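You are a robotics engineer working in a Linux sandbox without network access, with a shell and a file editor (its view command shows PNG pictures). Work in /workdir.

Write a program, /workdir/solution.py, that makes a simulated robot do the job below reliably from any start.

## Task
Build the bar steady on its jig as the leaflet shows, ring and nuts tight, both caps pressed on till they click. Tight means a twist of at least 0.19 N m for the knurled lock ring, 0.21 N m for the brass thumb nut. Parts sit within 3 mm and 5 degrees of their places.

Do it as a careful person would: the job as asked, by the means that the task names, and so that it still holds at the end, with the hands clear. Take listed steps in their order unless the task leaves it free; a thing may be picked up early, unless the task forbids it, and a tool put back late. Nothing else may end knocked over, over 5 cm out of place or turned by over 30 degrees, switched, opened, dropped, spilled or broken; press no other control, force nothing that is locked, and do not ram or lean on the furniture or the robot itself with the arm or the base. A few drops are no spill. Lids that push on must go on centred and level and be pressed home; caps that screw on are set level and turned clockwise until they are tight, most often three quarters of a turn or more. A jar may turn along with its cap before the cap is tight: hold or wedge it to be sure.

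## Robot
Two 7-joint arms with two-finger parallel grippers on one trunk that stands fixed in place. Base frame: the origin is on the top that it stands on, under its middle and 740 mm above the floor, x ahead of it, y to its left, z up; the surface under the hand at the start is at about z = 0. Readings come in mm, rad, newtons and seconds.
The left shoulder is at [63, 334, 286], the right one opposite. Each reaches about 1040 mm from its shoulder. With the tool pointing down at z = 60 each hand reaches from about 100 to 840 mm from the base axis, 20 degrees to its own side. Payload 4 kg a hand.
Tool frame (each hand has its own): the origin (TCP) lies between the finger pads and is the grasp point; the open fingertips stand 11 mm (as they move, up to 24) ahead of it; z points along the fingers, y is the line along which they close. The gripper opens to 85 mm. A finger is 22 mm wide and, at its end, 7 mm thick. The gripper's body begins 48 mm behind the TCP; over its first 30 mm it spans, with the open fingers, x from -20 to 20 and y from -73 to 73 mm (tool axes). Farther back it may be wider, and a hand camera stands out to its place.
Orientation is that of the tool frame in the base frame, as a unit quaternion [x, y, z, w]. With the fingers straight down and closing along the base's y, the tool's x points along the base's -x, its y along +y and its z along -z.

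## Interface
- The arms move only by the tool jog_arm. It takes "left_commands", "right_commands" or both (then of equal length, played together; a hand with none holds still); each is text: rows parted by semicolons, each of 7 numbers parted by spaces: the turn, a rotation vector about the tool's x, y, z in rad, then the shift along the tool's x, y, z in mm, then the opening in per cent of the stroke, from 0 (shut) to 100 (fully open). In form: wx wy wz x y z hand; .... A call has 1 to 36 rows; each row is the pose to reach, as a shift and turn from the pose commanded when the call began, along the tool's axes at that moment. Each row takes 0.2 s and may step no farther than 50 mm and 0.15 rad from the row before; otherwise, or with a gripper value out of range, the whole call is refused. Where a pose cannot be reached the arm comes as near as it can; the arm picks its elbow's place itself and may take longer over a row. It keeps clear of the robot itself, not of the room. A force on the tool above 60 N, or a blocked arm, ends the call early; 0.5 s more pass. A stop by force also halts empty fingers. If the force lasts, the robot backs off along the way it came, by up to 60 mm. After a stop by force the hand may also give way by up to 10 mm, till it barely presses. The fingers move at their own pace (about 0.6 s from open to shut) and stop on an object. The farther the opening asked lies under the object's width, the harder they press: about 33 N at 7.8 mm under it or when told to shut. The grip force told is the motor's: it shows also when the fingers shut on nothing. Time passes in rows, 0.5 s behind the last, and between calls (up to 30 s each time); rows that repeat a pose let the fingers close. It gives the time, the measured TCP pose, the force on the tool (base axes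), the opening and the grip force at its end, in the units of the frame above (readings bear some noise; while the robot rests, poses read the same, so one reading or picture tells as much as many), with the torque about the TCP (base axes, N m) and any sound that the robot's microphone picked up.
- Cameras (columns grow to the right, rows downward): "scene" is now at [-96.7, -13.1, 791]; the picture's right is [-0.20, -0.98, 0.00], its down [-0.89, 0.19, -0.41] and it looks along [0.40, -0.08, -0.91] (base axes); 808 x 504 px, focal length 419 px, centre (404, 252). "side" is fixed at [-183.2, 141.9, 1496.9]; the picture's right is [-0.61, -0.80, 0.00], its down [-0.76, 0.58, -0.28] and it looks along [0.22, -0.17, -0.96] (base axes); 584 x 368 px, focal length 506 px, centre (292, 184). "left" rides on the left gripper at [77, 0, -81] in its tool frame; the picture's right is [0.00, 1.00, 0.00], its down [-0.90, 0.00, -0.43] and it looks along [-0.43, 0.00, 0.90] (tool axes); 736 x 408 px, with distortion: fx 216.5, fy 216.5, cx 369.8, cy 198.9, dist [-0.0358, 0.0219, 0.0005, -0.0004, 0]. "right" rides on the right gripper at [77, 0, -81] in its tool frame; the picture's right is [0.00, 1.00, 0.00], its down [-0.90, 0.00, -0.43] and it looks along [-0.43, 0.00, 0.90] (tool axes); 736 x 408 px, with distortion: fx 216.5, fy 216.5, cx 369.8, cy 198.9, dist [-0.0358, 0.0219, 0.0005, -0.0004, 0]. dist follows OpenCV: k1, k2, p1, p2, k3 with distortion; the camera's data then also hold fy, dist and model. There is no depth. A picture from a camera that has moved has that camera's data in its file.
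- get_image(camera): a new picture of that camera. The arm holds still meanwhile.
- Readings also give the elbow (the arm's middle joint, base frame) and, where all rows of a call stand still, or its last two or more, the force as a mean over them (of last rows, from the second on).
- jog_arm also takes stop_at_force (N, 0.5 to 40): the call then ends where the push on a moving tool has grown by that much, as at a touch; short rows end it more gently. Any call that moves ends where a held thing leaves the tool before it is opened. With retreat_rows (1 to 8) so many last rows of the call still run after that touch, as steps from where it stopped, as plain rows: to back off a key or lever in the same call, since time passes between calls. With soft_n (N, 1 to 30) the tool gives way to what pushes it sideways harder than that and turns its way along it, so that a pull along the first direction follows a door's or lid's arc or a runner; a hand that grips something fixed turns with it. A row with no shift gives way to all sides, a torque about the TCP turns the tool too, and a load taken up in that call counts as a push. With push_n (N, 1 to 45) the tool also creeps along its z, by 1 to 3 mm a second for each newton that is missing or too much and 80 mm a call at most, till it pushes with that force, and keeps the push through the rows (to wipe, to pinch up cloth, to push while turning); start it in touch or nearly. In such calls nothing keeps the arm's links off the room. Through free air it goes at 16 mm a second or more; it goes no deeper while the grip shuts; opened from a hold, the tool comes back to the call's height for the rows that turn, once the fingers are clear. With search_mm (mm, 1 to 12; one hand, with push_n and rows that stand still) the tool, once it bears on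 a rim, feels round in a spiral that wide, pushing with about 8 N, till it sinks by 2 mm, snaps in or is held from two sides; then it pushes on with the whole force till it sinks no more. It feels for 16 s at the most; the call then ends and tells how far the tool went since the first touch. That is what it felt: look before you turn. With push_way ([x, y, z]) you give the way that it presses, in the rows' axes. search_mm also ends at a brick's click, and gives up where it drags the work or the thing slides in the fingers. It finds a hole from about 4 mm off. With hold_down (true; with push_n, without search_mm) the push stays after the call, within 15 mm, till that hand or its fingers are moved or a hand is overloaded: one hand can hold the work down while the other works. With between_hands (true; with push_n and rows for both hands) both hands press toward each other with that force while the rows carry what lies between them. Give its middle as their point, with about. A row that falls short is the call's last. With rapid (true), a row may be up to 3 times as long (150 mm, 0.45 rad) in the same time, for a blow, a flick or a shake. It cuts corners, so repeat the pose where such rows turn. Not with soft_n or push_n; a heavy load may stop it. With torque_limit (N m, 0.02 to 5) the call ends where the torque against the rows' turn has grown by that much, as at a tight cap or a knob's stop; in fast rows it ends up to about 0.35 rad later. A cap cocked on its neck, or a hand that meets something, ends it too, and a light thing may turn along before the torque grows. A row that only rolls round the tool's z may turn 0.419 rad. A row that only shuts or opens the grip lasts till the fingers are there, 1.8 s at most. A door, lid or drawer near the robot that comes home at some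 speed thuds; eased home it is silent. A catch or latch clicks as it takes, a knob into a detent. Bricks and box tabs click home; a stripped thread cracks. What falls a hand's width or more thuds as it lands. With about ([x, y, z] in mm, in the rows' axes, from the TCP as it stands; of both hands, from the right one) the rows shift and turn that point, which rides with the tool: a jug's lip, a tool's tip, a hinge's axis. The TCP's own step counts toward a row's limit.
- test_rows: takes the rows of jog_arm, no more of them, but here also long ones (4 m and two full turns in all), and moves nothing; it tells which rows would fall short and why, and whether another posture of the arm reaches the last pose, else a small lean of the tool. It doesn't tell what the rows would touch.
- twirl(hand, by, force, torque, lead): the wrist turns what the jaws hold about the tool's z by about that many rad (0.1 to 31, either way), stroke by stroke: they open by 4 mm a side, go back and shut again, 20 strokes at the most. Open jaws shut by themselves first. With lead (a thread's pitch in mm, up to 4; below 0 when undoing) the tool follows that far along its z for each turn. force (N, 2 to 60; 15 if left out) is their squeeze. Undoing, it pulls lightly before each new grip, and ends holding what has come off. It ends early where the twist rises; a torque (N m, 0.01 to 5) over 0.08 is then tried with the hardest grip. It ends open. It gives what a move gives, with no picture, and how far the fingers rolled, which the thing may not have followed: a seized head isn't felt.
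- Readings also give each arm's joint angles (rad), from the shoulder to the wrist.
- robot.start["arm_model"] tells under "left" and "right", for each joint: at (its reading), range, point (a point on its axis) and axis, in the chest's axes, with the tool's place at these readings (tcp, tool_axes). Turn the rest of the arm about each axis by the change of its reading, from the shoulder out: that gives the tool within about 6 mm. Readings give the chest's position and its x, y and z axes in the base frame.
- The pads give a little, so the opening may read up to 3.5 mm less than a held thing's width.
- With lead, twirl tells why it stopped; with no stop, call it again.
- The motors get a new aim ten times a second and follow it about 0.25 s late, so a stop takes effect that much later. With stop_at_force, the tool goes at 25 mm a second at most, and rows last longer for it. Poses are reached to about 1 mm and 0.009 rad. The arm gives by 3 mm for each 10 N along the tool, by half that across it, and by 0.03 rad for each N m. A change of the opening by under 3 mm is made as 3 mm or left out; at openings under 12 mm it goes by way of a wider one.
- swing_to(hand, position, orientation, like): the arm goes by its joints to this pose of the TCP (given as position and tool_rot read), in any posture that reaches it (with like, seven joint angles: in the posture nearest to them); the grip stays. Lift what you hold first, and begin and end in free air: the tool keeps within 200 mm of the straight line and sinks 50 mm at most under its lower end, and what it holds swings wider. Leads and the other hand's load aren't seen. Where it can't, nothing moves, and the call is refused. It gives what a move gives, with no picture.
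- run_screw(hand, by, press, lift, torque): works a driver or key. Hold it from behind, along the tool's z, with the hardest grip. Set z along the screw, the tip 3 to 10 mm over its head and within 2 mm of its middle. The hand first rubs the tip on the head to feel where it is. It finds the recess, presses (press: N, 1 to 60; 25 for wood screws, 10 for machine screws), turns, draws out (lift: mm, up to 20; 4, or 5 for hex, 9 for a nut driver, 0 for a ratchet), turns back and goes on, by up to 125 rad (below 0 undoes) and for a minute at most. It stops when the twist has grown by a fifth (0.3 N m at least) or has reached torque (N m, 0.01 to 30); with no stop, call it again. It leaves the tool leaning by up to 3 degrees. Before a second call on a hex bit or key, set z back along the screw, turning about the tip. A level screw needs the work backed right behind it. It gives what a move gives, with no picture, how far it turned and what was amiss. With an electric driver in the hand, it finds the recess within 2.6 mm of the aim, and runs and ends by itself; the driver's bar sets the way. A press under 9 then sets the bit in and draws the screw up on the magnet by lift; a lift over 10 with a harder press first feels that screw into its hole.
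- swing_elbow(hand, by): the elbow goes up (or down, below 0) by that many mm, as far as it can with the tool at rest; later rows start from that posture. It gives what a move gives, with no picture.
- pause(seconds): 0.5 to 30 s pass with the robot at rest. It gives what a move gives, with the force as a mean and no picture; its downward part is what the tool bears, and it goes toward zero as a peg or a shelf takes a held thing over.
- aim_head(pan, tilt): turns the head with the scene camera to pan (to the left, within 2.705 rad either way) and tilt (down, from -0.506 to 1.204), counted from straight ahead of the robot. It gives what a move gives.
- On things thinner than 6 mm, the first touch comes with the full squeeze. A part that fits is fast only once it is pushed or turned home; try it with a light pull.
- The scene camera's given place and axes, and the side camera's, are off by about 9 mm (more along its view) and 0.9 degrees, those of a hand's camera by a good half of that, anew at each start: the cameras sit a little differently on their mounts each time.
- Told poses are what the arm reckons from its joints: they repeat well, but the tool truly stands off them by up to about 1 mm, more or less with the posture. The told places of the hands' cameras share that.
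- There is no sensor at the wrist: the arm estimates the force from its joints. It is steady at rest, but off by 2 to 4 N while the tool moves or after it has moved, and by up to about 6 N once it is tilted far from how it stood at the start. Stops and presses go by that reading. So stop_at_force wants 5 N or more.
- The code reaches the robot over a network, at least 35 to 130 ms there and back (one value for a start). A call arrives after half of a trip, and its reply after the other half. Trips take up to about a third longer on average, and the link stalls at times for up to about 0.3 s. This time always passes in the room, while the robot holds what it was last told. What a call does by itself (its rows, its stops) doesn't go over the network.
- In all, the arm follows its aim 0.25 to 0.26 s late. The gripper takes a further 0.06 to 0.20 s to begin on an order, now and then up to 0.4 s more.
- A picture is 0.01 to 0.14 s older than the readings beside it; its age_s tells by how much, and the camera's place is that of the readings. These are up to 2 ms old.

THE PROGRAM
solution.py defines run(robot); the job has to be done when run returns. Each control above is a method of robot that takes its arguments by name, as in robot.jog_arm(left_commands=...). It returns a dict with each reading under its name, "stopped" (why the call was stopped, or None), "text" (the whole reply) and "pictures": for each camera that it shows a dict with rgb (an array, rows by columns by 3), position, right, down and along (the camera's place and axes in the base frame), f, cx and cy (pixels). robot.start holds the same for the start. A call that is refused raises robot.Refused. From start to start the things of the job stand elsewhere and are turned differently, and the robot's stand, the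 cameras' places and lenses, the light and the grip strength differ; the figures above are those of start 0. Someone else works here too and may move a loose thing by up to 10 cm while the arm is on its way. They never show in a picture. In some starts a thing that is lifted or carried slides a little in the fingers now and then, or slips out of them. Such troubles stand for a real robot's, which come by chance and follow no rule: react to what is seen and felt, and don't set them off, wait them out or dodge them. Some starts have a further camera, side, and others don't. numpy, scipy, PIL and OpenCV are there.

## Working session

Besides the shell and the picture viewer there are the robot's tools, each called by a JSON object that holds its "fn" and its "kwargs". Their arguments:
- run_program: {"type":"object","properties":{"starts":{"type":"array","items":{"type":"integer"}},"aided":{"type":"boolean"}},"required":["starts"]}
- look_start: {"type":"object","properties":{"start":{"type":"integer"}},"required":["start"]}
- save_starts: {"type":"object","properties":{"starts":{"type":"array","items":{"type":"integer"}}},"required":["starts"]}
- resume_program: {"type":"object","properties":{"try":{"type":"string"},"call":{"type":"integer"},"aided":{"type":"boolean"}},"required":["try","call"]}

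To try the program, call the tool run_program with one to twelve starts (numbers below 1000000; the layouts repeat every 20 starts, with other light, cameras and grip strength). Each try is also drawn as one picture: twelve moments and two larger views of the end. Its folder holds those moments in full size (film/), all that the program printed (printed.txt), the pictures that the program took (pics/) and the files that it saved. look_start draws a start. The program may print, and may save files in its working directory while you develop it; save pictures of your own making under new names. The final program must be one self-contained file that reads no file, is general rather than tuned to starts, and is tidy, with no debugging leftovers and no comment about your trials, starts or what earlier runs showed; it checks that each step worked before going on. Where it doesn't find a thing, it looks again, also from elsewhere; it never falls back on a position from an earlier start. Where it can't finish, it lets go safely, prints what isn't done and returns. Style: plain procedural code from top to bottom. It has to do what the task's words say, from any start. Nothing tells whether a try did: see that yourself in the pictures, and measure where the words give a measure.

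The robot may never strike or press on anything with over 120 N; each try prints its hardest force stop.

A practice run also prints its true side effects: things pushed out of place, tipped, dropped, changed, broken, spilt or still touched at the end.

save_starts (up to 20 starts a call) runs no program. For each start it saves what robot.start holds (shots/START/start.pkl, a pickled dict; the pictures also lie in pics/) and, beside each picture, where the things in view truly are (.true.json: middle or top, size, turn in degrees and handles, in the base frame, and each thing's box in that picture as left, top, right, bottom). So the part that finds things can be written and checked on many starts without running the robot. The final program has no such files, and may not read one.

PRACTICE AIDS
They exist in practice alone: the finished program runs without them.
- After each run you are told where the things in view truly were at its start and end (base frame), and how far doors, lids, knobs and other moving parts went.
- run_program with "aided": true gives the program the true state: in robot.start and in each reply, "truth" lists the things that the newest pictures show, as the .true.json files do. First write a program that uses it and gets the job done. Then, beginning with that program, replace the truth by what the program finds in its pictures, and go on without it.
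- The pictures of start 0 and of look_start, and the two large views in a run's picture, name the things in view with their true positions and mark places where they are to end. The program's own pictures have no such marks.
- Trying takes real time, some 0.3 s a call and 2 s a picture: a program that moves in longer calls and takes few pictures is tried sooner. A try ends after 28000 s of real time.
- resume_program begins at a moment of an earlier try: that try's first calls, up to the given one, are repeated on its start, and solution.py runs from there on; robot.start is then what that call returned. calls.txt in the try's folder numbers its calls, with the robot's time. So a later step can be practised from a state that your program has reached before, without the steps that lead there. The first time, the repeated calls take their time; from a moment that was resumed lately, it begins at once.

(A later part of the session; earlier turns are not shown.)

```bash
cd /workdir; cat src/p0_head.py src/p1_cam.py
```

```text
"""Builds the bar steady on its jig.

The cameras are first measured against the jig. Then, in the leaflet's order, each part is found, picked up, put on by
feel, screwed tight or pressed home where it has to be, and checked. A part that was lost is looked for and taken again.

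Lengths are in mm, headings and tilts in degrees, joint angles in rad. A pose is x, y, z and a heading.
"""
from contextlib import suppress
from itertools import product
from types import SimpleNamespace

import cv2
import numpy as np
from scipy import ndimage
from scipy.optimize import least_squares
from scipy.spatial.transform import Rotation

HANDS = ("left", "right")
UP = np.array([0.0, 0.0, 1.0])
PATIENCE = 14

# How the hands come to a part: from how far back, how high they lift it, and how much wider than it they open.
BACK, LIFT, PLAY = 90.0, 55.0, 22.0
TILTS, TILT_RANGE, LINK_SHIFTS = (0, 15, 30, 45, -15, -30, -42), (-42, 52), (0, -20, 20, -38, 38)

# The arms: the gripper's stroke, the links' lengths, and how far the joints keep from their lower and upper limits.
STROKE, UPPER_ARM, FOREARM, WRIST = 85.3, 420.8, 314.4, 309.5
JOINT_MARGINS = np.array([[0.05, 0.05, 0.05, 0.3, 0.05, 0.05, 0.12], [0.05, 0.05, 0.05, 0.06, 0.05, 0.05, 0.12]])

# The workplace in the jig's frame: the origin is under the post, x leads away from the red triangle.
PLATE_X, PLATE_Y, PLATE_TOP = (-116.5, 95.7), (-118.5, 118.5), 12.0
ARM_HEADINGS, HOUSING_TOP, LINK_REST_TOP = (0, 120, 240), 62.0, 15.0
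STUD, PILLAR, NIPPLE = np.array([70.0, 0.0, 0.0]), np.array([70.0, 81.0, 0.0]), np.array([-50.0, 0.0, 0.0])
BENCH_X, BENCH_Y, BESIDE_HIGH = (-380.0, 420.0), (-620.0, 620.0), 300.0
LEAFLET_HALF, LEAFLET_HIGH, LEAFLET_DEEP, LEAFLET_LEAN = 210.0, 265.0, 193.0, np.radians(27.0)

# All that is known of the robot and the bench while the job goes on; see begin().
job = SimpleNamespace()


class Trouble(Exception):
    """Something that did not work out, and how much of the patience with a step it uses up."""

    def __init__(self, message, weight=1):
        super().__init__(message)
        self.weight = weight


# ---------------------------------------------------------------- frames

def about_z(degrees):
    """Rotation matrices about the vertical, for one angle or an array of them."""
    angle = np.radians(degrees)
    c, s, zero = np.cos(angle), np.sin(angle), np.zeros(np.shape(angle))
    return np.stack([c, -s, zero, s, c, zero, zero, zero, zero + 1], -1).reshape(np.shape(angle) + (3, 3))


def about(vector):
    return Rotation.from_rotvec(vector).as_matrix()


def pointing_down(heading, tilt=0.0):
    """Tool axes with the camera toward `heading` and the fingertips leaning toward it by `tilt`."""
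    return about_z(heading) @ about(np.multiply.outer(np.radians(tilt), [0, -1, 0])) @ np.diag([1.0, -1.0, -1.0])


def heading_of(axes):
    return np.degrees(np.arctan2(axes[..., 0, 1], -axes[..., 1, 1]))


def wrapped(degrees, period=360.0):
    return (degrees + period / 2) % period - period / 2


def from_frame(pose, points):
    """Points given in the frame of a pose (x, y, z, heading), in the frame around it."""
    return np.asarray(points, float) @ about_z(pose[3]).T + pose[:3]


def into_frame(pose, points):
    return (np.asarray(points, float) - pose[:3]) @ about_z(pose[3])


def on_pose(pose, inner):
    """The pose `inner`, given in the frame of `pose`, in the frame around it."""
    return np.array([*from_frame(pose, inner[:3]), pose[3] + inner[3]])


def grid(*ranges):
    return np.stack(np.meshgrid(*ranges, indexing="ij"), -1).reshape(-1, len(ranges)).astype(float)


def ring_points(radius, z, count=12, x=0.0, y=0.0):
    angle = np.linspace(0, 2 * np.pi, count, endpoint=False)
    return np.column_stack([x + radius * np.cos(angle), y + radius * np.sin(angle), np.full(count, float(z))])


def with_radius(places, radius):
    return np.concatenate([places, np.full(np.shape(places)[:-1] + (1,), float(radius))], -1)


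def three_times(points):
    return np.vstack([np.atleast_2d(points) @ about_z(heading).T for heading in ARM_HEADINGS])


# ---------------------------------------------------------------- pictures

def view_of(shot, fix=None):
    """A picture with its camera; `fix` corrects the camera's turn, place and focal length."""
    axes = Rotation.from_matrix(np.column_stack([shot["right"], shot["down"], shot["along"]])).as_matrix()
    view = SimpleNamespace(rgb=np.asarray(shot["rgb"], np.float32), told_axes=axes, told_f=shot["f"],
                           told_place=np.array(shot["position"], float), layers={},
                           centre=np.array([shot["cx"], shot["cy"]]) - 0.5, dist=shot.get("dist"))
    view.free = np.ones(view.rgb.shape[:2], bool)
    view.free[:2] = view.free[-2:] = view.free[:, :2] = view.free[:, -2:] = False
    return with_fix(view, np.zeros(7) if fix is None else fix)


def with_fix(view, fix):
    return SimpleNamespace(**{**vars(view), "axes": view.told_axes @ about(fix[:3]), "f": view.told_f * (1 + fix[6]),
                              "place": view.told_place + view.told_axes @ fix[3:6]})


def project(view, points):
    ray = (points - view.place) @ view.axes
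    flat = ray[..., :2] / np.maximum(ray[..., 2:], 1e-3)
    if view.dist is not None:
        k1, k2, p1, p2, k3 = view.dist
        x, y = np.clip(flat[..., 0], -3, 3), np.clip(flat[..., 1], -3, 3)
        r2 = x * x + y * y
        gain = 1 + r2 * (k1 + r2 * (k2 + r2 * k3))
        flat = np.stack([x * gain + 2 * p1 * x * y + p2 * (r2 + 2 * x * x),
                         y * gain + p1 * (r2 + 2 * y * y) + 2 * p2 * x * y], -1)
    return flat * view.f + view.centre


def pixels_of(view, points):
    """Row and column indices of points; those outside the picture land on its masked border."""
    pixel = np.clip(project(view, points) + 0.5, 0, np.array(view.free.shape[::-1]) - 1).astype(int)
    return pixel[..., 1], pixel[..., 0]


def outside_of(view, clouds):
    """The pixels that lie outside the outline of each cloud of points."""
    free = view.free.astype(np.uint8)
    for cloud in clouds:
        ahead = cloud[(cloud - view.place) @ view.axes[:, 2] > 5]
        if len(ahead) > 2:
            cv2.fillConvexPoly(free, cv2.convexHull(np.round(project(view, ahead)).astype(np.int32)), 0)
    return free.astype(bool)


def without(view, clouds):
    return SimpleNamespace(**{**vars(view), "free": outside_of(view, clouds)})


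def as_clouds(balls):
    ways = grid([-1, 0, 1], [-1, 0, 1], [-1, 0, 1])
    return balls[:, None, :3] + balls[:, None, 3:] * ways / np.maximum(np.linalg.norm(ways, axis=1, keepdims=True), 1)


def ramp(value, low, high):
    return np.clip((value - low) / (high - low), 0, 1)


def add_plain_layers(view):
    """Layers that need no white balance: what is green, and dark dots on a light ground."""
    red, green, blue = np.moveaxis(view.rgb + 4, 2, 0)
    light = (red + green + blue) / 3
    view.layers["green"] = ramp(1 - (red + blue) / 2 / green, 0.05, 0.13)
    view.layers["not green"] = 1 - view.layers["green"]
    dots = ramp(1 - light / cv2.morphologyEx(light, cv2.MORPH_CLOSE, np.ones((21, 21))), 0.1, 0.5)
    view.layers["dot"] = cv2.dilate(dots, np.ones((3, 3)))
    view.layers["blank"] = (1 - dots) * view.layers["not green"]


def add_colour_layers(view, bench):
    """Layers for the parts' colours, balanced on the colour that the bench has in this picture.

    Over the open bench, glare counts as paint or metal.
    """
    red, green, blue = np.moveaxis((view.rgb + 3) / (bench + 3) * np.float32([0.81, 1, 0.855]), 2, 0)
    layers, white = view.layers, ramp(green, 1.6, 1.9)
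    glare = ramp(view.rgb[..., 1] / min(1.9 * bench[1], 228), 0.85, 1) * view.open
    neutral = ramp(np.maximum(red, blue) / green, 1.3, 1.15) * ramp(blue / red, 0.7, 0.85)
    greenish = ramp(np.maximum(red, blue) / green, 0.98, 0.91)
    layers["white"], layers["dark"] = white, ramp(green, 0.85, 0.6)
    layers["red"] = ramp(red / green, 1.2, 1.45) * ramp(red, 0.35, 0.55)
    layers["blue"] = ramp(blue / green, 1.1, 1.35)
    layers["paint"] = np.maximum(layers["blue"], 0.9 * glare)
    layers["yellow"] = ramp(blue / green, 0.6, 0.48) * (1 - layers["red"])
    golden = ramp(blue / red, 0.9, 0.76) * (1 - layers["red"])
    layers["bronze"] = np.maximum(golden * ramp(green, 0.45, 0.7), glare)
    layers["brass"] = np.max([golden * ramp(green, 0.55, 0.8), white, glare], 0)
    layers["glint"] = 0.6 + 0.4 * cv2.dilate(layers["brass"], np.ones((5, 5)))
    layers["black"] = neutral * layers["dark"] * np.maximum(1 - greenish, layers["dot"])
    layers["steel"] = np.where(view.open, neutral * ramp(green, 0.4, 0.6) * (1 - greenish), 0.2)
    layers["bench"] = greenish * (1 - 0.5 * layers["black"]) * (1 - glare)
    for name in ("bench", "red", "blue", "dot"):
        layers["not " + name] = 1 - layers[name]
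    layers["bench"][~view.open] = 0.75
    layers["brass"][~view.open] *= 0.8
    slope = np.hypot(*np.abs(np.gradient(cv2.GaussianBlur(np.log(view.rgb + 15), (0, 0), 0.7), axis=(0, 1))).max(3))
    layers["edge"] = cv2.dilate(ramp(slope, 0.02, 0.08), np.ones((3, 3)))
    layers["smooth"] = ramp(slope, 0.06, 0.02) * layers["not blue"] * layers["not green"] * ~view.built


def likeness(view, stencil, poses):
    """For each pose, how well the picture shows each (layer, points) of the stencil: the geometric mean."""
    score, live = np.ones(len(poses)), np.arange(len(poses))
    for layer, points in stencil:
        pixel = pixels_of(view, points @ np.swapaxes(about_z(poses[live, 3]), 1, 2) + poses[live, None, :3])
        seen = view.free[pixel]
        score[live] *= (view.layers[layer][pixel] * seen).sum(1) / np.maximum(seen.sum(1), 0.6 * len(points))
        live = np.flatnonzero(score > 0.02)
    return np.where(score > 0.02, score, 0) ** (1 / len(stencil))


def best_pose(view, stencil, poses, step, turn_step):
    """The best of some coarse poses, polished on finer grids, and its likeness."""
    scores = likeness(view, stencil, poses)
    for _ in range(2):
        step, turn_step = step / 2.5, turn_step / 2.5
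        around = grid(np.arange(-2, 3) * step, np.arange(-2, 3) * step, [0], np.unique(np.arange(-2, 3) * turn_step))
        poses = (poses[np.argsort(-scores)[:4], None] + around).reshape(-1, 4)
        scores = likeness(view, stencil, poses)
    return poses[scores.argmax()], scores.max()


# ---------------------------------------------------------------- fitting outlines to edges
# An outline has one row for each edge point: x, y, the outward normal, and the height at which
# the edge shows when it faces away from the camera and toward it (nan: it does not show).

def arc(radius, z_far, z_near, x=0.0, y=0.0, first=0.0, last=360.0):
    count = int(np.clip(radius * np.radians(last - first) / 2.5, 12 * (last - first) / 360, 48))
    angle = np.radians(first + (np.arange(count) + 0.5) * (last - first) / count)
    c, s = np.cos(angle), np.sin(angle)
    return np.column_stack([x + radius * c, y + radius * s, c, s, np.full(count, z_far), np.full(count, z_near)])


def side(start, end, z_far, z_near, count):
    """A straight edge, with the outside on its right."""
    start, way = np.array(start, float), np.subtract(end, start)
    normal = np.array([way[1], -way[0]]) / np.linalg.norm(way)
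    along = (np.arange(count)[:, None] + 0.5) / count
    return np.column_stack([start + along * way, np.tile([*normal, z_far, z_near], (count, 1))])


def turned(outline, heading):
    flat = about_z(heading)[:2, :2].T
    return np.column_stack([outline[:, :2] @ flat, outline[:, 2:4] @ flat, outline[:, 4:]])


def find_edges(view, outline, turn, shift, reach):
    """For the visible points of an outline: the point, the edge's normal and place in the picture, its strength."""
    eye = (view.place - shift) @ turn
    facing = ((eye[:2] - outline[:, :2]) * outline[:, 2:4]).sum(1) > 0
    points = np.column_stack([outline[:, :2], np.where(facing, outline[:, 5], outline[:, 4])])
    tangents = np.column_stack([-outline[:, 3], outline[:, 2], np.zeros(len(outline))])
    shown = np.isfinite(points[:, 2])
    shown[shown] = view.free[pixels_of(view, points[shown] @ turn.T + shift)]
    points, tangents = points[shown], tangents[shown]
    if not len(points):
        return points, points[:, :2], points[:, :2], points[:, 0]
    pixel = project(view, points @ turn.T + shift)
    along = project(view, (points + 0.1 * tangents) @ turn.T + shift) - pixel
    normals = along[:, ::-1] * [-1, 1] / np.linalg.norm(along, axis=1, keepdims=True)
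    steps = np.arange(-reach - 1.5, reach + 1.6, 0.25)
    spots = (pixel[:, None] + steps[:, None] * normals[:, None]).astype(np.float32)
    profile = cv2.remap(view.rgb, spots[..., 0], spots[..., 1], cv2.INTER_CUBIC, borderMode=cv2.BORDER_REPLICATE)
    slope = 4 * np.linalg.norm(ndimage.gaussian_filter1d(profile, 2.0, axis=1, order=1), axis=2)[:, 5:-5]
    steps = steps[6:-6]
    before, here, after = slope[:, :-2], slope[:, 1:-1], slope[:, 2:]
    peaks = np.sqrt(here) * ((here >= before) & (here > after)) * (1 - 0.5 * (steps / reach) ** 2)
    pick = np.arange(len(points)), peaks.argmax(1)
    offset = steps[pick[1]] + 0.125 * (before - after)[pick] / np.minimum((before - 2 * here + after)[pick], -1e-6)
    return points, normals, pixel + offset[:, None] * normals, here[pick] * (peaks[pick] > 0)


def fit_outline(outline, placings, guess, spread, reaches):
    """Adjusts values so that the outline lies on the edges. `placings(values)` lists (view, turn, shift).

    Returns the values and the share of the visible outline that an edge bears out.
    """
    guess, spread = np.array(guess, float), np.array(spread, float)
    values, share = guess.copy(), 0.0
    for reach in reaches:
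        edges = [find_edges(view, outline, turn, shift, reach) for view, turn, shift in placings(values)]
        sure = ramp(np.concatenate([edge[3] for edge in edges]), 4, 14)
        if len(sure) < 8:
            return values, 0.0

        def misfit(trial):
            return np.concatenate([((project(view, points @ turn.T + shift) - found) * normals).sum(1)
                                   for (view, turn, shift), (points, normals, found, _) in zip(placings(trial), edges)])

        miss = misfit(values)
        slopes = np.column_stack([(misfit(values + step) - miss) * 1e3 for step in np.diag(spread) * 1e-3])
        change = np.zeros(len(values))
        for _ in range(6):
            weight = sure / (1 + ((miss + slopes @ change) / (0.1 + 0.2 * reach)) ** 2)
            change = -np.linalg.solve(slopes.T @ (weight[:, None] * slopes) + np.eye(len(values)),
                                      slopes.T @ (weight * miss) + (values - guess) / spread)
        values = values + change * spread
        share = np.mean((np.abs(miss + slopes @ change) < 0.8) * (sure > 0))
    return values, share


def fit_pose(view, outline, pose, spread=(10, 10, 1e-3, 5), reaches=(5, 3, 2, 1.5)):
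    return fit_outline(outline, lambda trial: [(view, about_z(trial[3]), trial[:3])], pose, spread, reaches)


def sharpest(view, outline, turn, shifts):
    """Of some places for an outline, the one where it lies on the strongest edges."""
    points, normals, _, _ = find_edges(view, outline, turn, shifts.mean(0), 1)
    if not len(points):
        return shifts.mean(0)
    pixels = project(view, points @ turn.T + shifts[:, None])
    ahead, behind = (cv2.remap(view.rgb, *np.float32(np.moveaxis(pixels + way, 2, 0)), cv2.INTER_LINEAR)
                     for way in (0.8 * normals, -0.8 * normals))
    return shifts[np.sqrt(np.linalg.norm(ahead - behind, axis=2)).sum(1).argmax()]


# ---------------------------------------------------------------- the jig and the leaflet

SCREWS = grid([-105.8, 84.8], [-107.8, 107.8], [PLATE_TOP])
PINS = three_times([[48.0, 18.4, PLATE_TOP], [48.0, -18.4, PLATE_TOP]])
THICK_PINS = grid([25.0], [-43.3, 43.3], [PLATE_TOP])
JIG_BALLS = np.vstack([with_radius(PINS + 1.5 * UP, 4), with_radius(THICK_PINS + 2 * UP, 5), [0, 0, 24, 11],
                       with_radius(three_times(PILLAR + 14 * UP), 10), with_radius(three_times(PILLAR + 28 * UP), 4)])
JIG_MARKS = {"red": np.array([[-73, 0, PLATE_TOP, 8]]), "bronze": with_radius(NIPPLE + [25 * UP, 33 * UP], 8),
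             "black": np.vstack([JIG_BALLS, with_radius(SCREWS, 6)]) + [0, 0, 0, 2]}


def jig_outline():
    corners = [(PLATE_X[i], PLATE_Y[j]) for i, j in ((0, 0), (1, 0), (1, 1), (0, 1))]
    edges = [side(corners[k - 1], corners[k], PLATE_TOP, np.nan, 30) for k in range(4)]
    for places, radius, high in ((SCREWS, 5.7, 2.6), (PINS, 3.7, 5.8), (THICK_PINS, 4.7, 7.2),
                                 (three_times(PILLAR), 8.7, 9.6)):
        edges += [arc(radius, PLATE_TOP + high, PLATE_TOP, x, y) for x, y, _ in places]
    return np.vstack(edges)


def find_jig(view, near=None):
    """The jig's pose in a picture, looked for all over or near a pose, and how well it fits."""
    inside = np.vstack([grid([-105, 85], [-70, -25, 25, 55], [PLATE_TOP]),
                        grid([-70, -30, 20, 50], [-107, 107], [PLATE_TOP])])
    outside = np.vstack([grid([-130, 109], [-90, -30, 30, 90], [5]), grid([-95, -40, 20, 75], [-132, 132], [5])])
    dots = np.vstack([SCREWS, PINS, THICK_PINS, three_times(PILLAR) + PLATE_TOP * UP]) + 3 * UP
    if near is None:
        poses = grid(np.arange(-100, 750, 12), np.arange(-700, 700, 12), [0], [0])
        poses = poses[likeness(view, [("not green", ring_points(80, PLATE_TOP))], poses) > 0.8]
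        poses = (poses[:, None] + grid([0], [0], [0], np.arange(-84, 90, 6))).reshape(-1, 4)
    else:
        poses = near + grid(np.arange(-36, 37, 12), np.arange(-36, 37, 12), [0], [-4, 0, 4])
    if not len(poses):
        return None, 0.0
    poses = poses[np.argsort(-likeness(view, [("blank", inside), ("green", outside)], poses))[:60]]
    poses = (poses[:, None] + grid([-4, 0, 4], [-4, 0, 4], [-14, -7, 0, 7, 14], [-2, 0, 2])).reshape(-1, 4)
    pose, score = best_pose(view, [("blank", inside), ("green", outside), ("dot", dots)], poses, 4, 2)
    return fit_pose(view, jig_outline(), pose, (10, 10, 8, 3))[0], score


def fit_camera(views, jig, doubt):
    """The fix of a camera that makes its views of the jig agree, the jig's pose, and the fit's share. The jig stands
    within about `doubt` of the given pose. Each round finds it anew in the views as they have been fixed so far."""
    def placings(values):
        return [(with_fix(view, values[:7]), about_z(values[10]), values[7:10]) for view in views]

    def misfit(values):
        misses = [(project(view, SCREWS @ turn.T + shift) - pixels) * weight
                  for (view, turn, shift), (pixels, weight) in zip(placings(values), screws)]
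        return np.concatenate([np.ravel(misses), (values - guess) / spread])

    values = guess = np.array([*np.zeros(7), *jig])
    spread = np.array([0.012, 0.012, 0.012, 6, 6, 6, 0.004, doubt, doubt, 0.2, doubt / 7])
    for _ in range(3):
        found = [(view, *find_jig(view, values[7:])) for view, _, _ in placings(values)]
        screws = [(project(view, from_frame(pose, SCREWS)), score ** 6) for view, pose, score in found]
        values = least_squares(misfit, values, x_scale=spread).x
        values, share = fit_outline(jig_outline(), placings, values, spread, (3, 2, 1.5, 1.5))
    return values[:7], values[7:], share


def find_leaflet(view, jig):
    """The pose of the middle of the leaflet's foot in the jig's frame, and how well it fits."""
    def on_face(y, z):
        return np.column_stack([grid(y, z)[:, 1] * np.tan(LEAFLET_LEAN), grid(y, z)])

    paper = [on_face(np.linspace(-200, 200, 11), [8]), on_face([-203, 203], [8, 25, 45, 70])]
    bench = [grid([-8], np.linspace(-200, 200, 11), [0]), on_face([-217, 217], [4, 15, 30, 45])]
    stencil = [("not green", points) for points in paper] + [("green", points) for points in bench]
    poses = grid(np.arange(100, 340, 8), np.arange(-300, 301, 10), [0], np.arange(-30, 31, 3))
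    poses = np.column_stack([from_frame(jig, poses[:, :3]), poses[:, 3] + jig[3]])
    pose, score = best_pose(view, stencil, poses, 8, 3)
    return np.array([*into_frame(jig, pose[:3])[:2], 0.0, pose[3] - jig[3]]), score
```

```bash
cd /workdir; cat src/p2_arm.py
```

```text
# ---------------------------------------------------------------- what takes up room
# Bodies are sets of balls, one row each: x, y, z, radius.

def chain(start, end, radius, count):
    return with_radius(np.moveaxis(np.linspace(np.asarray(start, float), np.asarray(end, float), count), 0, -2), radius)


def balls_at(pose, balls):
    return np.column_stack([from_frame(pose, balls[:, :3]), balls[:, 3]])


MAST = np.vstack([[0, 0, 0, 54], chain((0, 0, 40), (0, 0, 90), 30, 3), chain((60, 0, 97), (-82, 0, 97), 28, 9),
                  chain((0, 0, 100), (-150, 0, 700), 28, 24), chain((-130, -60, 790), (-130, 60, 790), 95, 3)])


def fingertip(width):
    """How far the fingertips stand ahead of the tool's origin at an opening."""
    return np.sqrt(57.15 ** 2 - (width / 2 - 5.5) ** 2) - 32.75


def hand_balls(width):
    tip, half = fingertip(width), width / 2
    finger = np.array([(5, half + 3, tip - 6, 7), (-5, half + 3, tip - 6, 7), (0, half + 5, tip - 26, 13),
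                       (0, 0.6 * half + 22, tip - 52, 17), (0, 0.46 * half + 34, -62, 20), (60, 25, -160, 28)])
    body = [(0, 0, -70, 28), (0, 0, -105, 45), (83, 0, -93, 24), (52, 0, -95, 22), (-50, 0, -98, 24),
            (0, 0, -160, 48), (0, 0, -215, 46), (0, 0, -262, 46)]
    return np.vstack([finger, finger * [1, -1, 1, 1], body])


def forward(hand, joints):
    """For rows of joint angles: a point on each joint's axis, these axes, and the tool's place and axes."""
    arm = job.arms[hand]
    turn, shift, points, axes = np.eye(3), np.zeros((len(joints), 3)), [], []
    for k in range(7):
        points.append(turn @ arm.points[k] + shift)
        axes.append(turn @ arm.axes[k] + 0 * shift)
        turn = about(axes[k] * (joints[:, k:k + 1] - arm.at[k])) @ turn
        shift = points[k] - turn @ arm.points[k]
    return np.stack(points, 1), np.stack(axes, 1), turn @ arm.tcp + shift, turn @ arm.tool_axes


def inverse(hand, places, tool_axes):
    """Elbow-up joint angles for rows of tool poses, and which of them are within reach."""
    arm = job.arms[hand]
    wrist = places - WRIST * tool_axes[:, :, 2] - [*arm.points[0, :2], arm.points[1, 2]]
    span = np.clip(np.linalg.norm(wrist, axis=1), 150, UPPER_ARM + FOREARM - 2)
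    bearing = np.degrees(np.arctan2(wrist[:, 1], wrist[:, 0]))
    joints = np.zeros((len(places), 7))
    joints[:, 0] = arm.axes[0, 2] * np.radians(bearing)
    joints[:, 1] = (np.arctan2(np.hypot(wrist[:, 0], wrist[:, 1]), wrist[:, 2])
                    - np.arccos((UPPER_ARM ** 2 + span ** 2 - FOREARM ** 2) / (2 * UPPER_ARM * span)))
    joints[:, 3] = np.arccos((span ** 2 - UPPER_ARM ** 2 - FOREARM ** 2) / (2 * UPPER_ARM * FOREARM))
    joints[:, 5] = np.maximum(np.pi - joints[:, 1] - joints[:, 3], 0.6)
    joints[:, 6] = arm.axes[0, 2] * np.radians(wrapped(heading_of(tool_axes) - bearing))
    for _ in range(12):
        points, axes, place, turn = forward(hand, joints)
        turn_left = Rotation.from_matrix(tool_axes @ np.swapaxes(turn, 1, 2)).as_rotvec()
        miss = np.hstack([(places - place) / 300, turn_left])
        slopes = np.concatenate([np.cross(axes, place[:, None] - points) / 300, axes], 2)
        slopes[:, 2] = 0
        step = np.linalg.solve(slopes @ np.swapaxes(slopes, 1, 2) + 1e-3 * np.eye(7), slopes @ miss[:, :, None])[..., 0]
        joints = wrapped(joints + np.clip(step, -0.5, 0.5), 2 * np.pi)
    within = (joints > arm.range[:, 0] + JOINT_MARGINS[0]) & (joints < arm.range[:, 1] - JOINT_MARGINS[1])
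    return joints, within.all(1) & (np.abs(miss).max(1) < 0.005)


def arm_balls(hand, joints, tool_balls):
    """For rows of joint angles: the balls of the base and the upper arm, of the forearm, and of the hand."""
    points, _, place, axes = forward(hand, joints)
    shoulder, elbow, wrist = points[:, 1], points[:, 3], points[:, 5]
    column = job.arms[hand].points[0] * [1, 1, 0] + 0 * shoulder
    upper = [chain(column, column + 240 * UP, 50, 7), chain(shoulder, elbow, 58, 9)]
    on_tool = tool_balls[:, :3] @ np.swapaxes(axes, 1, 2) + place[:, None]
    return (np.concatenate(upper, 1), chain(elbow, wrist, 56, 7),
            np.concatenate([on_tool, np.tile(tool_balls[:, 3:], (len(joints), 1, 1))], 2))


def arm_now(hand):
    return np.concatenate(arm_balls(hand, joints_now(hand)[None], hand_balls(width_now(hand))), 1)[0]


def room_gap(balls):
    """How far balls are from the jig's plate, the leaflet, the wall and what stands beside the bench."""
    x, y, z = np.moveaxis(into_frame(job.jig, balls[..., :3]), -1, 0)
    over = [np.maximum(PLATE_X[0] - x, x - PLATE_X[1]), np.abs(y) - PLATE_Y[1], z - PLATE_TOP]
    plate = np.linalg.norm(np.maximum(over, 0), axis=0)
    beside = np.maximum(BENCH_Y[1] - np.abs(y), z - BESIDE_HIGH)
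    wall = BENCH_X[1] - x
    x, y, z = np.moveaxis(into_frame(job.leaflet, np.stack([x, y, z], -1)), -1, 0)
    over = [z * np.sin(LEAFLET_LEAN) - x * np.cos(LEAFLET_LEAN), x - LEAFLET_DEEP, np.abs(y) - LEAFLET_HALF,
            z - LEAFLET_HIGH]
    leaflet = np.linalg.norm(np.maximum(over, 0), axis=0) - 8
    return np.min([plate, beside, wall - 10, leaflet], 0) - balls[..., 3]


def gap_between(balls, others):
    """For each row of balls, the least gap to a set of other balls, or to the same row of them."""
    squares = (balls[..., :3] ** 2).sum(-1)[..., None] + (others[..., :3] ** 2).sum(-1)[..., None, :]
    squares -= 2 * balls[..., :3] @ np.swapaxes(others[..., :3], -1, -2)
    return (np.sqrt(np.maximum(squares, 0)) - balls[..., 3:] - others[..., None, :, 3]).min((-1, -2))


def clearance(hand, joints, tool_balls, things):
    """For rows of joint angles, how far the arm and the balls on its tool stay from all else; the other is parked."""
    upper, fore, tool = arm_balls(hand, joints, tool_balls)
    moving = np.concatenate([upper[:, 11:], fore, tool], 1)
    robot = np.vstack([MAST, job.idle[other(hand)]])
    bulky = tool[:, tool_balls[:, 2] < -40]
    return np.min([gap_between(moving, robot) - 6, gap_between(tool, upper[:, :12]), gap_between(tool, things),
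                   room_gap(moving).min(1), (bulky[..., 2] - bulky[..., 3]).min(1)], 0)


# ---------------------------------------------------------------- moving

def other(hand):
    return HANDS[hand == "left"]


def joints_now(hand):
    return np.array(job.now[hand + "_joint angles"], float)


def place_now(hand):
    return np.array(job.now[hand + "_position"], float)


def axes_now(hand):
    return Rotation.from_quat(job.now[hand + "_tool_rot"]).as_matrix()


def width_now(hand):
    return float(np.clip(job.now[hand + "_width"], 0, STROKE))


def noted(reply):
    """Keeps a reply's readings and sounds."""
    job.now = reply
    job.sounds += str(reply.get("heard", ""))
    return reply


def rows_to(hand, place, axes, step, rest):
    """Rows that lead straight from the tool's present pose to another."""
    shift = axes_now(hand).T @ (place - place_now(hand))
    turn = Rotation.from_matrix(axes_now(hand).T @ axes).as_rotvec()
    count = int(np.clip(np.ceil(max(np.linalg.norm(shift) / step, np.linalg.norm(turn) / 0.14)), 1, 36 - rest))
    shares = np.minimum(np.arange(1, count + rest + 1) / count, 1)
    return [[*(share * turn), *(share * shift)] for share in shares]


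def as_commands(hand, rows):
    opening = 100 * job.opening[hand] / STROKE
    return {hand + "_commands": ";".join(" ".join(f"{value:.4f}" for value in (*row, opening)) for row in rows)}


def jog(hand, rows, **extras):
    return noted(job.robot.jog_arm(**as_commands(hand, rows), **extras))


def move(hand, place, axes, step=35, rest=0, **extras):
    return jog(hand, rows_to(hand, place, axes, step, rest), **extras)


def can_move(hand, place, axes):
    reply = job.robot.test_rows(**as_commands(hand, rows_to(hand, place, axes, 35, 0)))
    return "fall short" not in reply["text"]


def set_opening(hand, opening):
    job.opening[hand] = min(opening, STROKE)
    return jog(hand, [[0] * 6])


def round_base(hand, bearings, radius, height):
    return job.arms[hand].points[0] * [1, 1, 0] + radius * about_z(bearings)[:, :, 0] + height * UP


def by_ways(hand, ends):
    """Postures to pass through: first low ones near the direct way, then some above and behind both ends, and last
    any that are near the ends or round the arm's base."""
    between = np.linspace(*ends, 300)
    _, _, places, axes = forward(hand, between)
    aside = job.chance.normal(0, [70, 70, 0], (300, 3)) + job.chance.uniform(0, 110, (300, 1)) * UP
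    low, low_ok = inverse(hand, places + aside, axes)
    low[:, 6] = between[:, 6]
    order = np.argsort(np.linalg.norm(aside * [0.4, 0.4, 1], axis=1))
    places, axes = places[[0, -1]], axes[[0, -1]]
    offsets = [lift * UP - back * axes[:, :, 2] for lift, back in ((60, 0), (130, 0), (60, 80), (220, 0))]
    above, ok = inverse(hand, np.vstack([places + offset for offset in offsets]), np.tile(axes, (len(offsets), 1, 1)))
    bearings, radii, heights = job.chance.uniform([-170, 170, 200], [170, 480, 480], (300, 3)).T
    around = inverse(hand, round_base(hand, bearings, radii[:, None], heights[:, None]), pointing_down(bearings))[0]
    around[:, 6] = job.chance.normal(ends[:, 6].mean(), np.linspace(0.3, 3, 300))
    near = np.tile(ends, (150, 1)) + job.chance.normal(0, [0.4, 0.25, 0, 0.35, 0.4, 0.4, 0.5], (300, 7))
    limits = job.arms[hand].range.T + JOINT_MARGINS * [[1], [-1]]
    low = low[order[low_ok[order]]][::2 if job.held else 20]
    return np.vstack([low, above[ok], np.clip(np.stack([around, near], 1).reshape(-1, 7), *limits)])


def route(start, goal, postures, is_clear):
    """Postures that lead from start to goal: a tree grows from each toward the same postures until they meet."""
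    trees = [[start]], [[goal]]
    for posture in [goal, *postures]:
        arrived = []
        for tree in trees:
            path = min(tree, key=lambda path: np.linalg.norm((path[-1] - posture) * [2, 2, 1, 2, 1, 1, 0.5]))
            for share in (1, 0.5, 0.2):
                step = path[-1] + share * (posture - path[-1])
                if is_clear(path[-1], step):
                    tree.append(path + [step])
                    arrived += tree[-1:] * (share == 1)
                    break
        if len(arrived) == 2:
            way, short = arrived[0] + arrived[1][-2::-1], []
            while len(way) > 1:
                way = way[next(k for k in range(len(way) - 1, 0, -1) if k == 1 or is_clear(way[0], way[k])):]
                short.append(way[0])
            return short
    raise Trouble("there is no free way for the arm")


def loaded_balls(hand):
    """The balls of a hand and of what it holds, in the tool's frame."""
    load = [job.held.balls] if job.held and job.held.hand == hand else []
    return np.vstack([hand_balls(width_now(hand)), *load])


def with_room(hand, nearest, farthest, axes):
    """The first place on a line at which a hand and its load have room all round, or else the roomiest."""
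    places = np.linspace(nearest, farthest, 6)
    joints, _ = inverse(hand, places, np.tile(axes, (6, 1, 1)))
    return places[np.minimum(clearance(hand, joints, loaded_balls(hand), things_balls()), 20).argmax()]


def swing(hand, place, axes):
    """Takes the tool to a pose through free air, by way of other postures where something is in between."""
    tool_balls, things = loaded_balls(hand), things_balls()
    goal, refused = inverse(hand, place[None], axes[None])[0][0], []

    def is_clear(start, end):
        joints = np.linspace(start, end, int(np.abs(end - start).max() / 0.04) + 2)
        places = forward(hand, joints)[2]
        away = np.linalg.norm(places[:, None] - [place_now(hand), place], axis=2).min(1)
        needed = np.clip(margin + 0.1 * away, margin, max(margin, 2))
        return (not any(np.abs(np.array([start, end]) - leg).max() < 0.1 for leg in refused)
                and np.linalg.norm(places - np.linspace(places[0], places[-1], len(places)), axis=1).max() < 170
                and places[:, 2].min() > max(min(places[0, 2], places[-1, 2]) - 25, lowest)
                and (clearance(hand, joints, tool_balls, things) > needed).all())

    while len(refused) < 4:
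        ends = np.array([joints_now(hand), goal])
        margin = min(25, clearance(hand, ends, tool_balls, things).min() - 3)
        lowest = min(150, place_now(hand)[2], place[2]) - 15
        postures = by_ways(hand, ends)
        way = route(*ends, postures[clearance(hand, postures, tool_balls, things) > margin + 5], is_clear)
        _, _, places, turns = forward(hand, np.array(way))
        places[-1], turns[-1] = place, axes
        try:
            for joints, to_place, to_axes in zip(way, places, turns):
                reply = noted(job.robot.swing_to(hand=hand, position=to_place.tolist(), like=joints.tolist(),
                                                 orientation=Rotation.from_matrix(to_axes).as_quat().tolist()))
                if reply["stopped"]:
                    raise Trouble(f"the {hand} arm was stopped on its way: {reply['stopped']}")
            return
        except job.robot.Refused:
            refused.append([joints_now(hand), joints])
    raise Trouble(f"the {hand} arm does not take the way")
```

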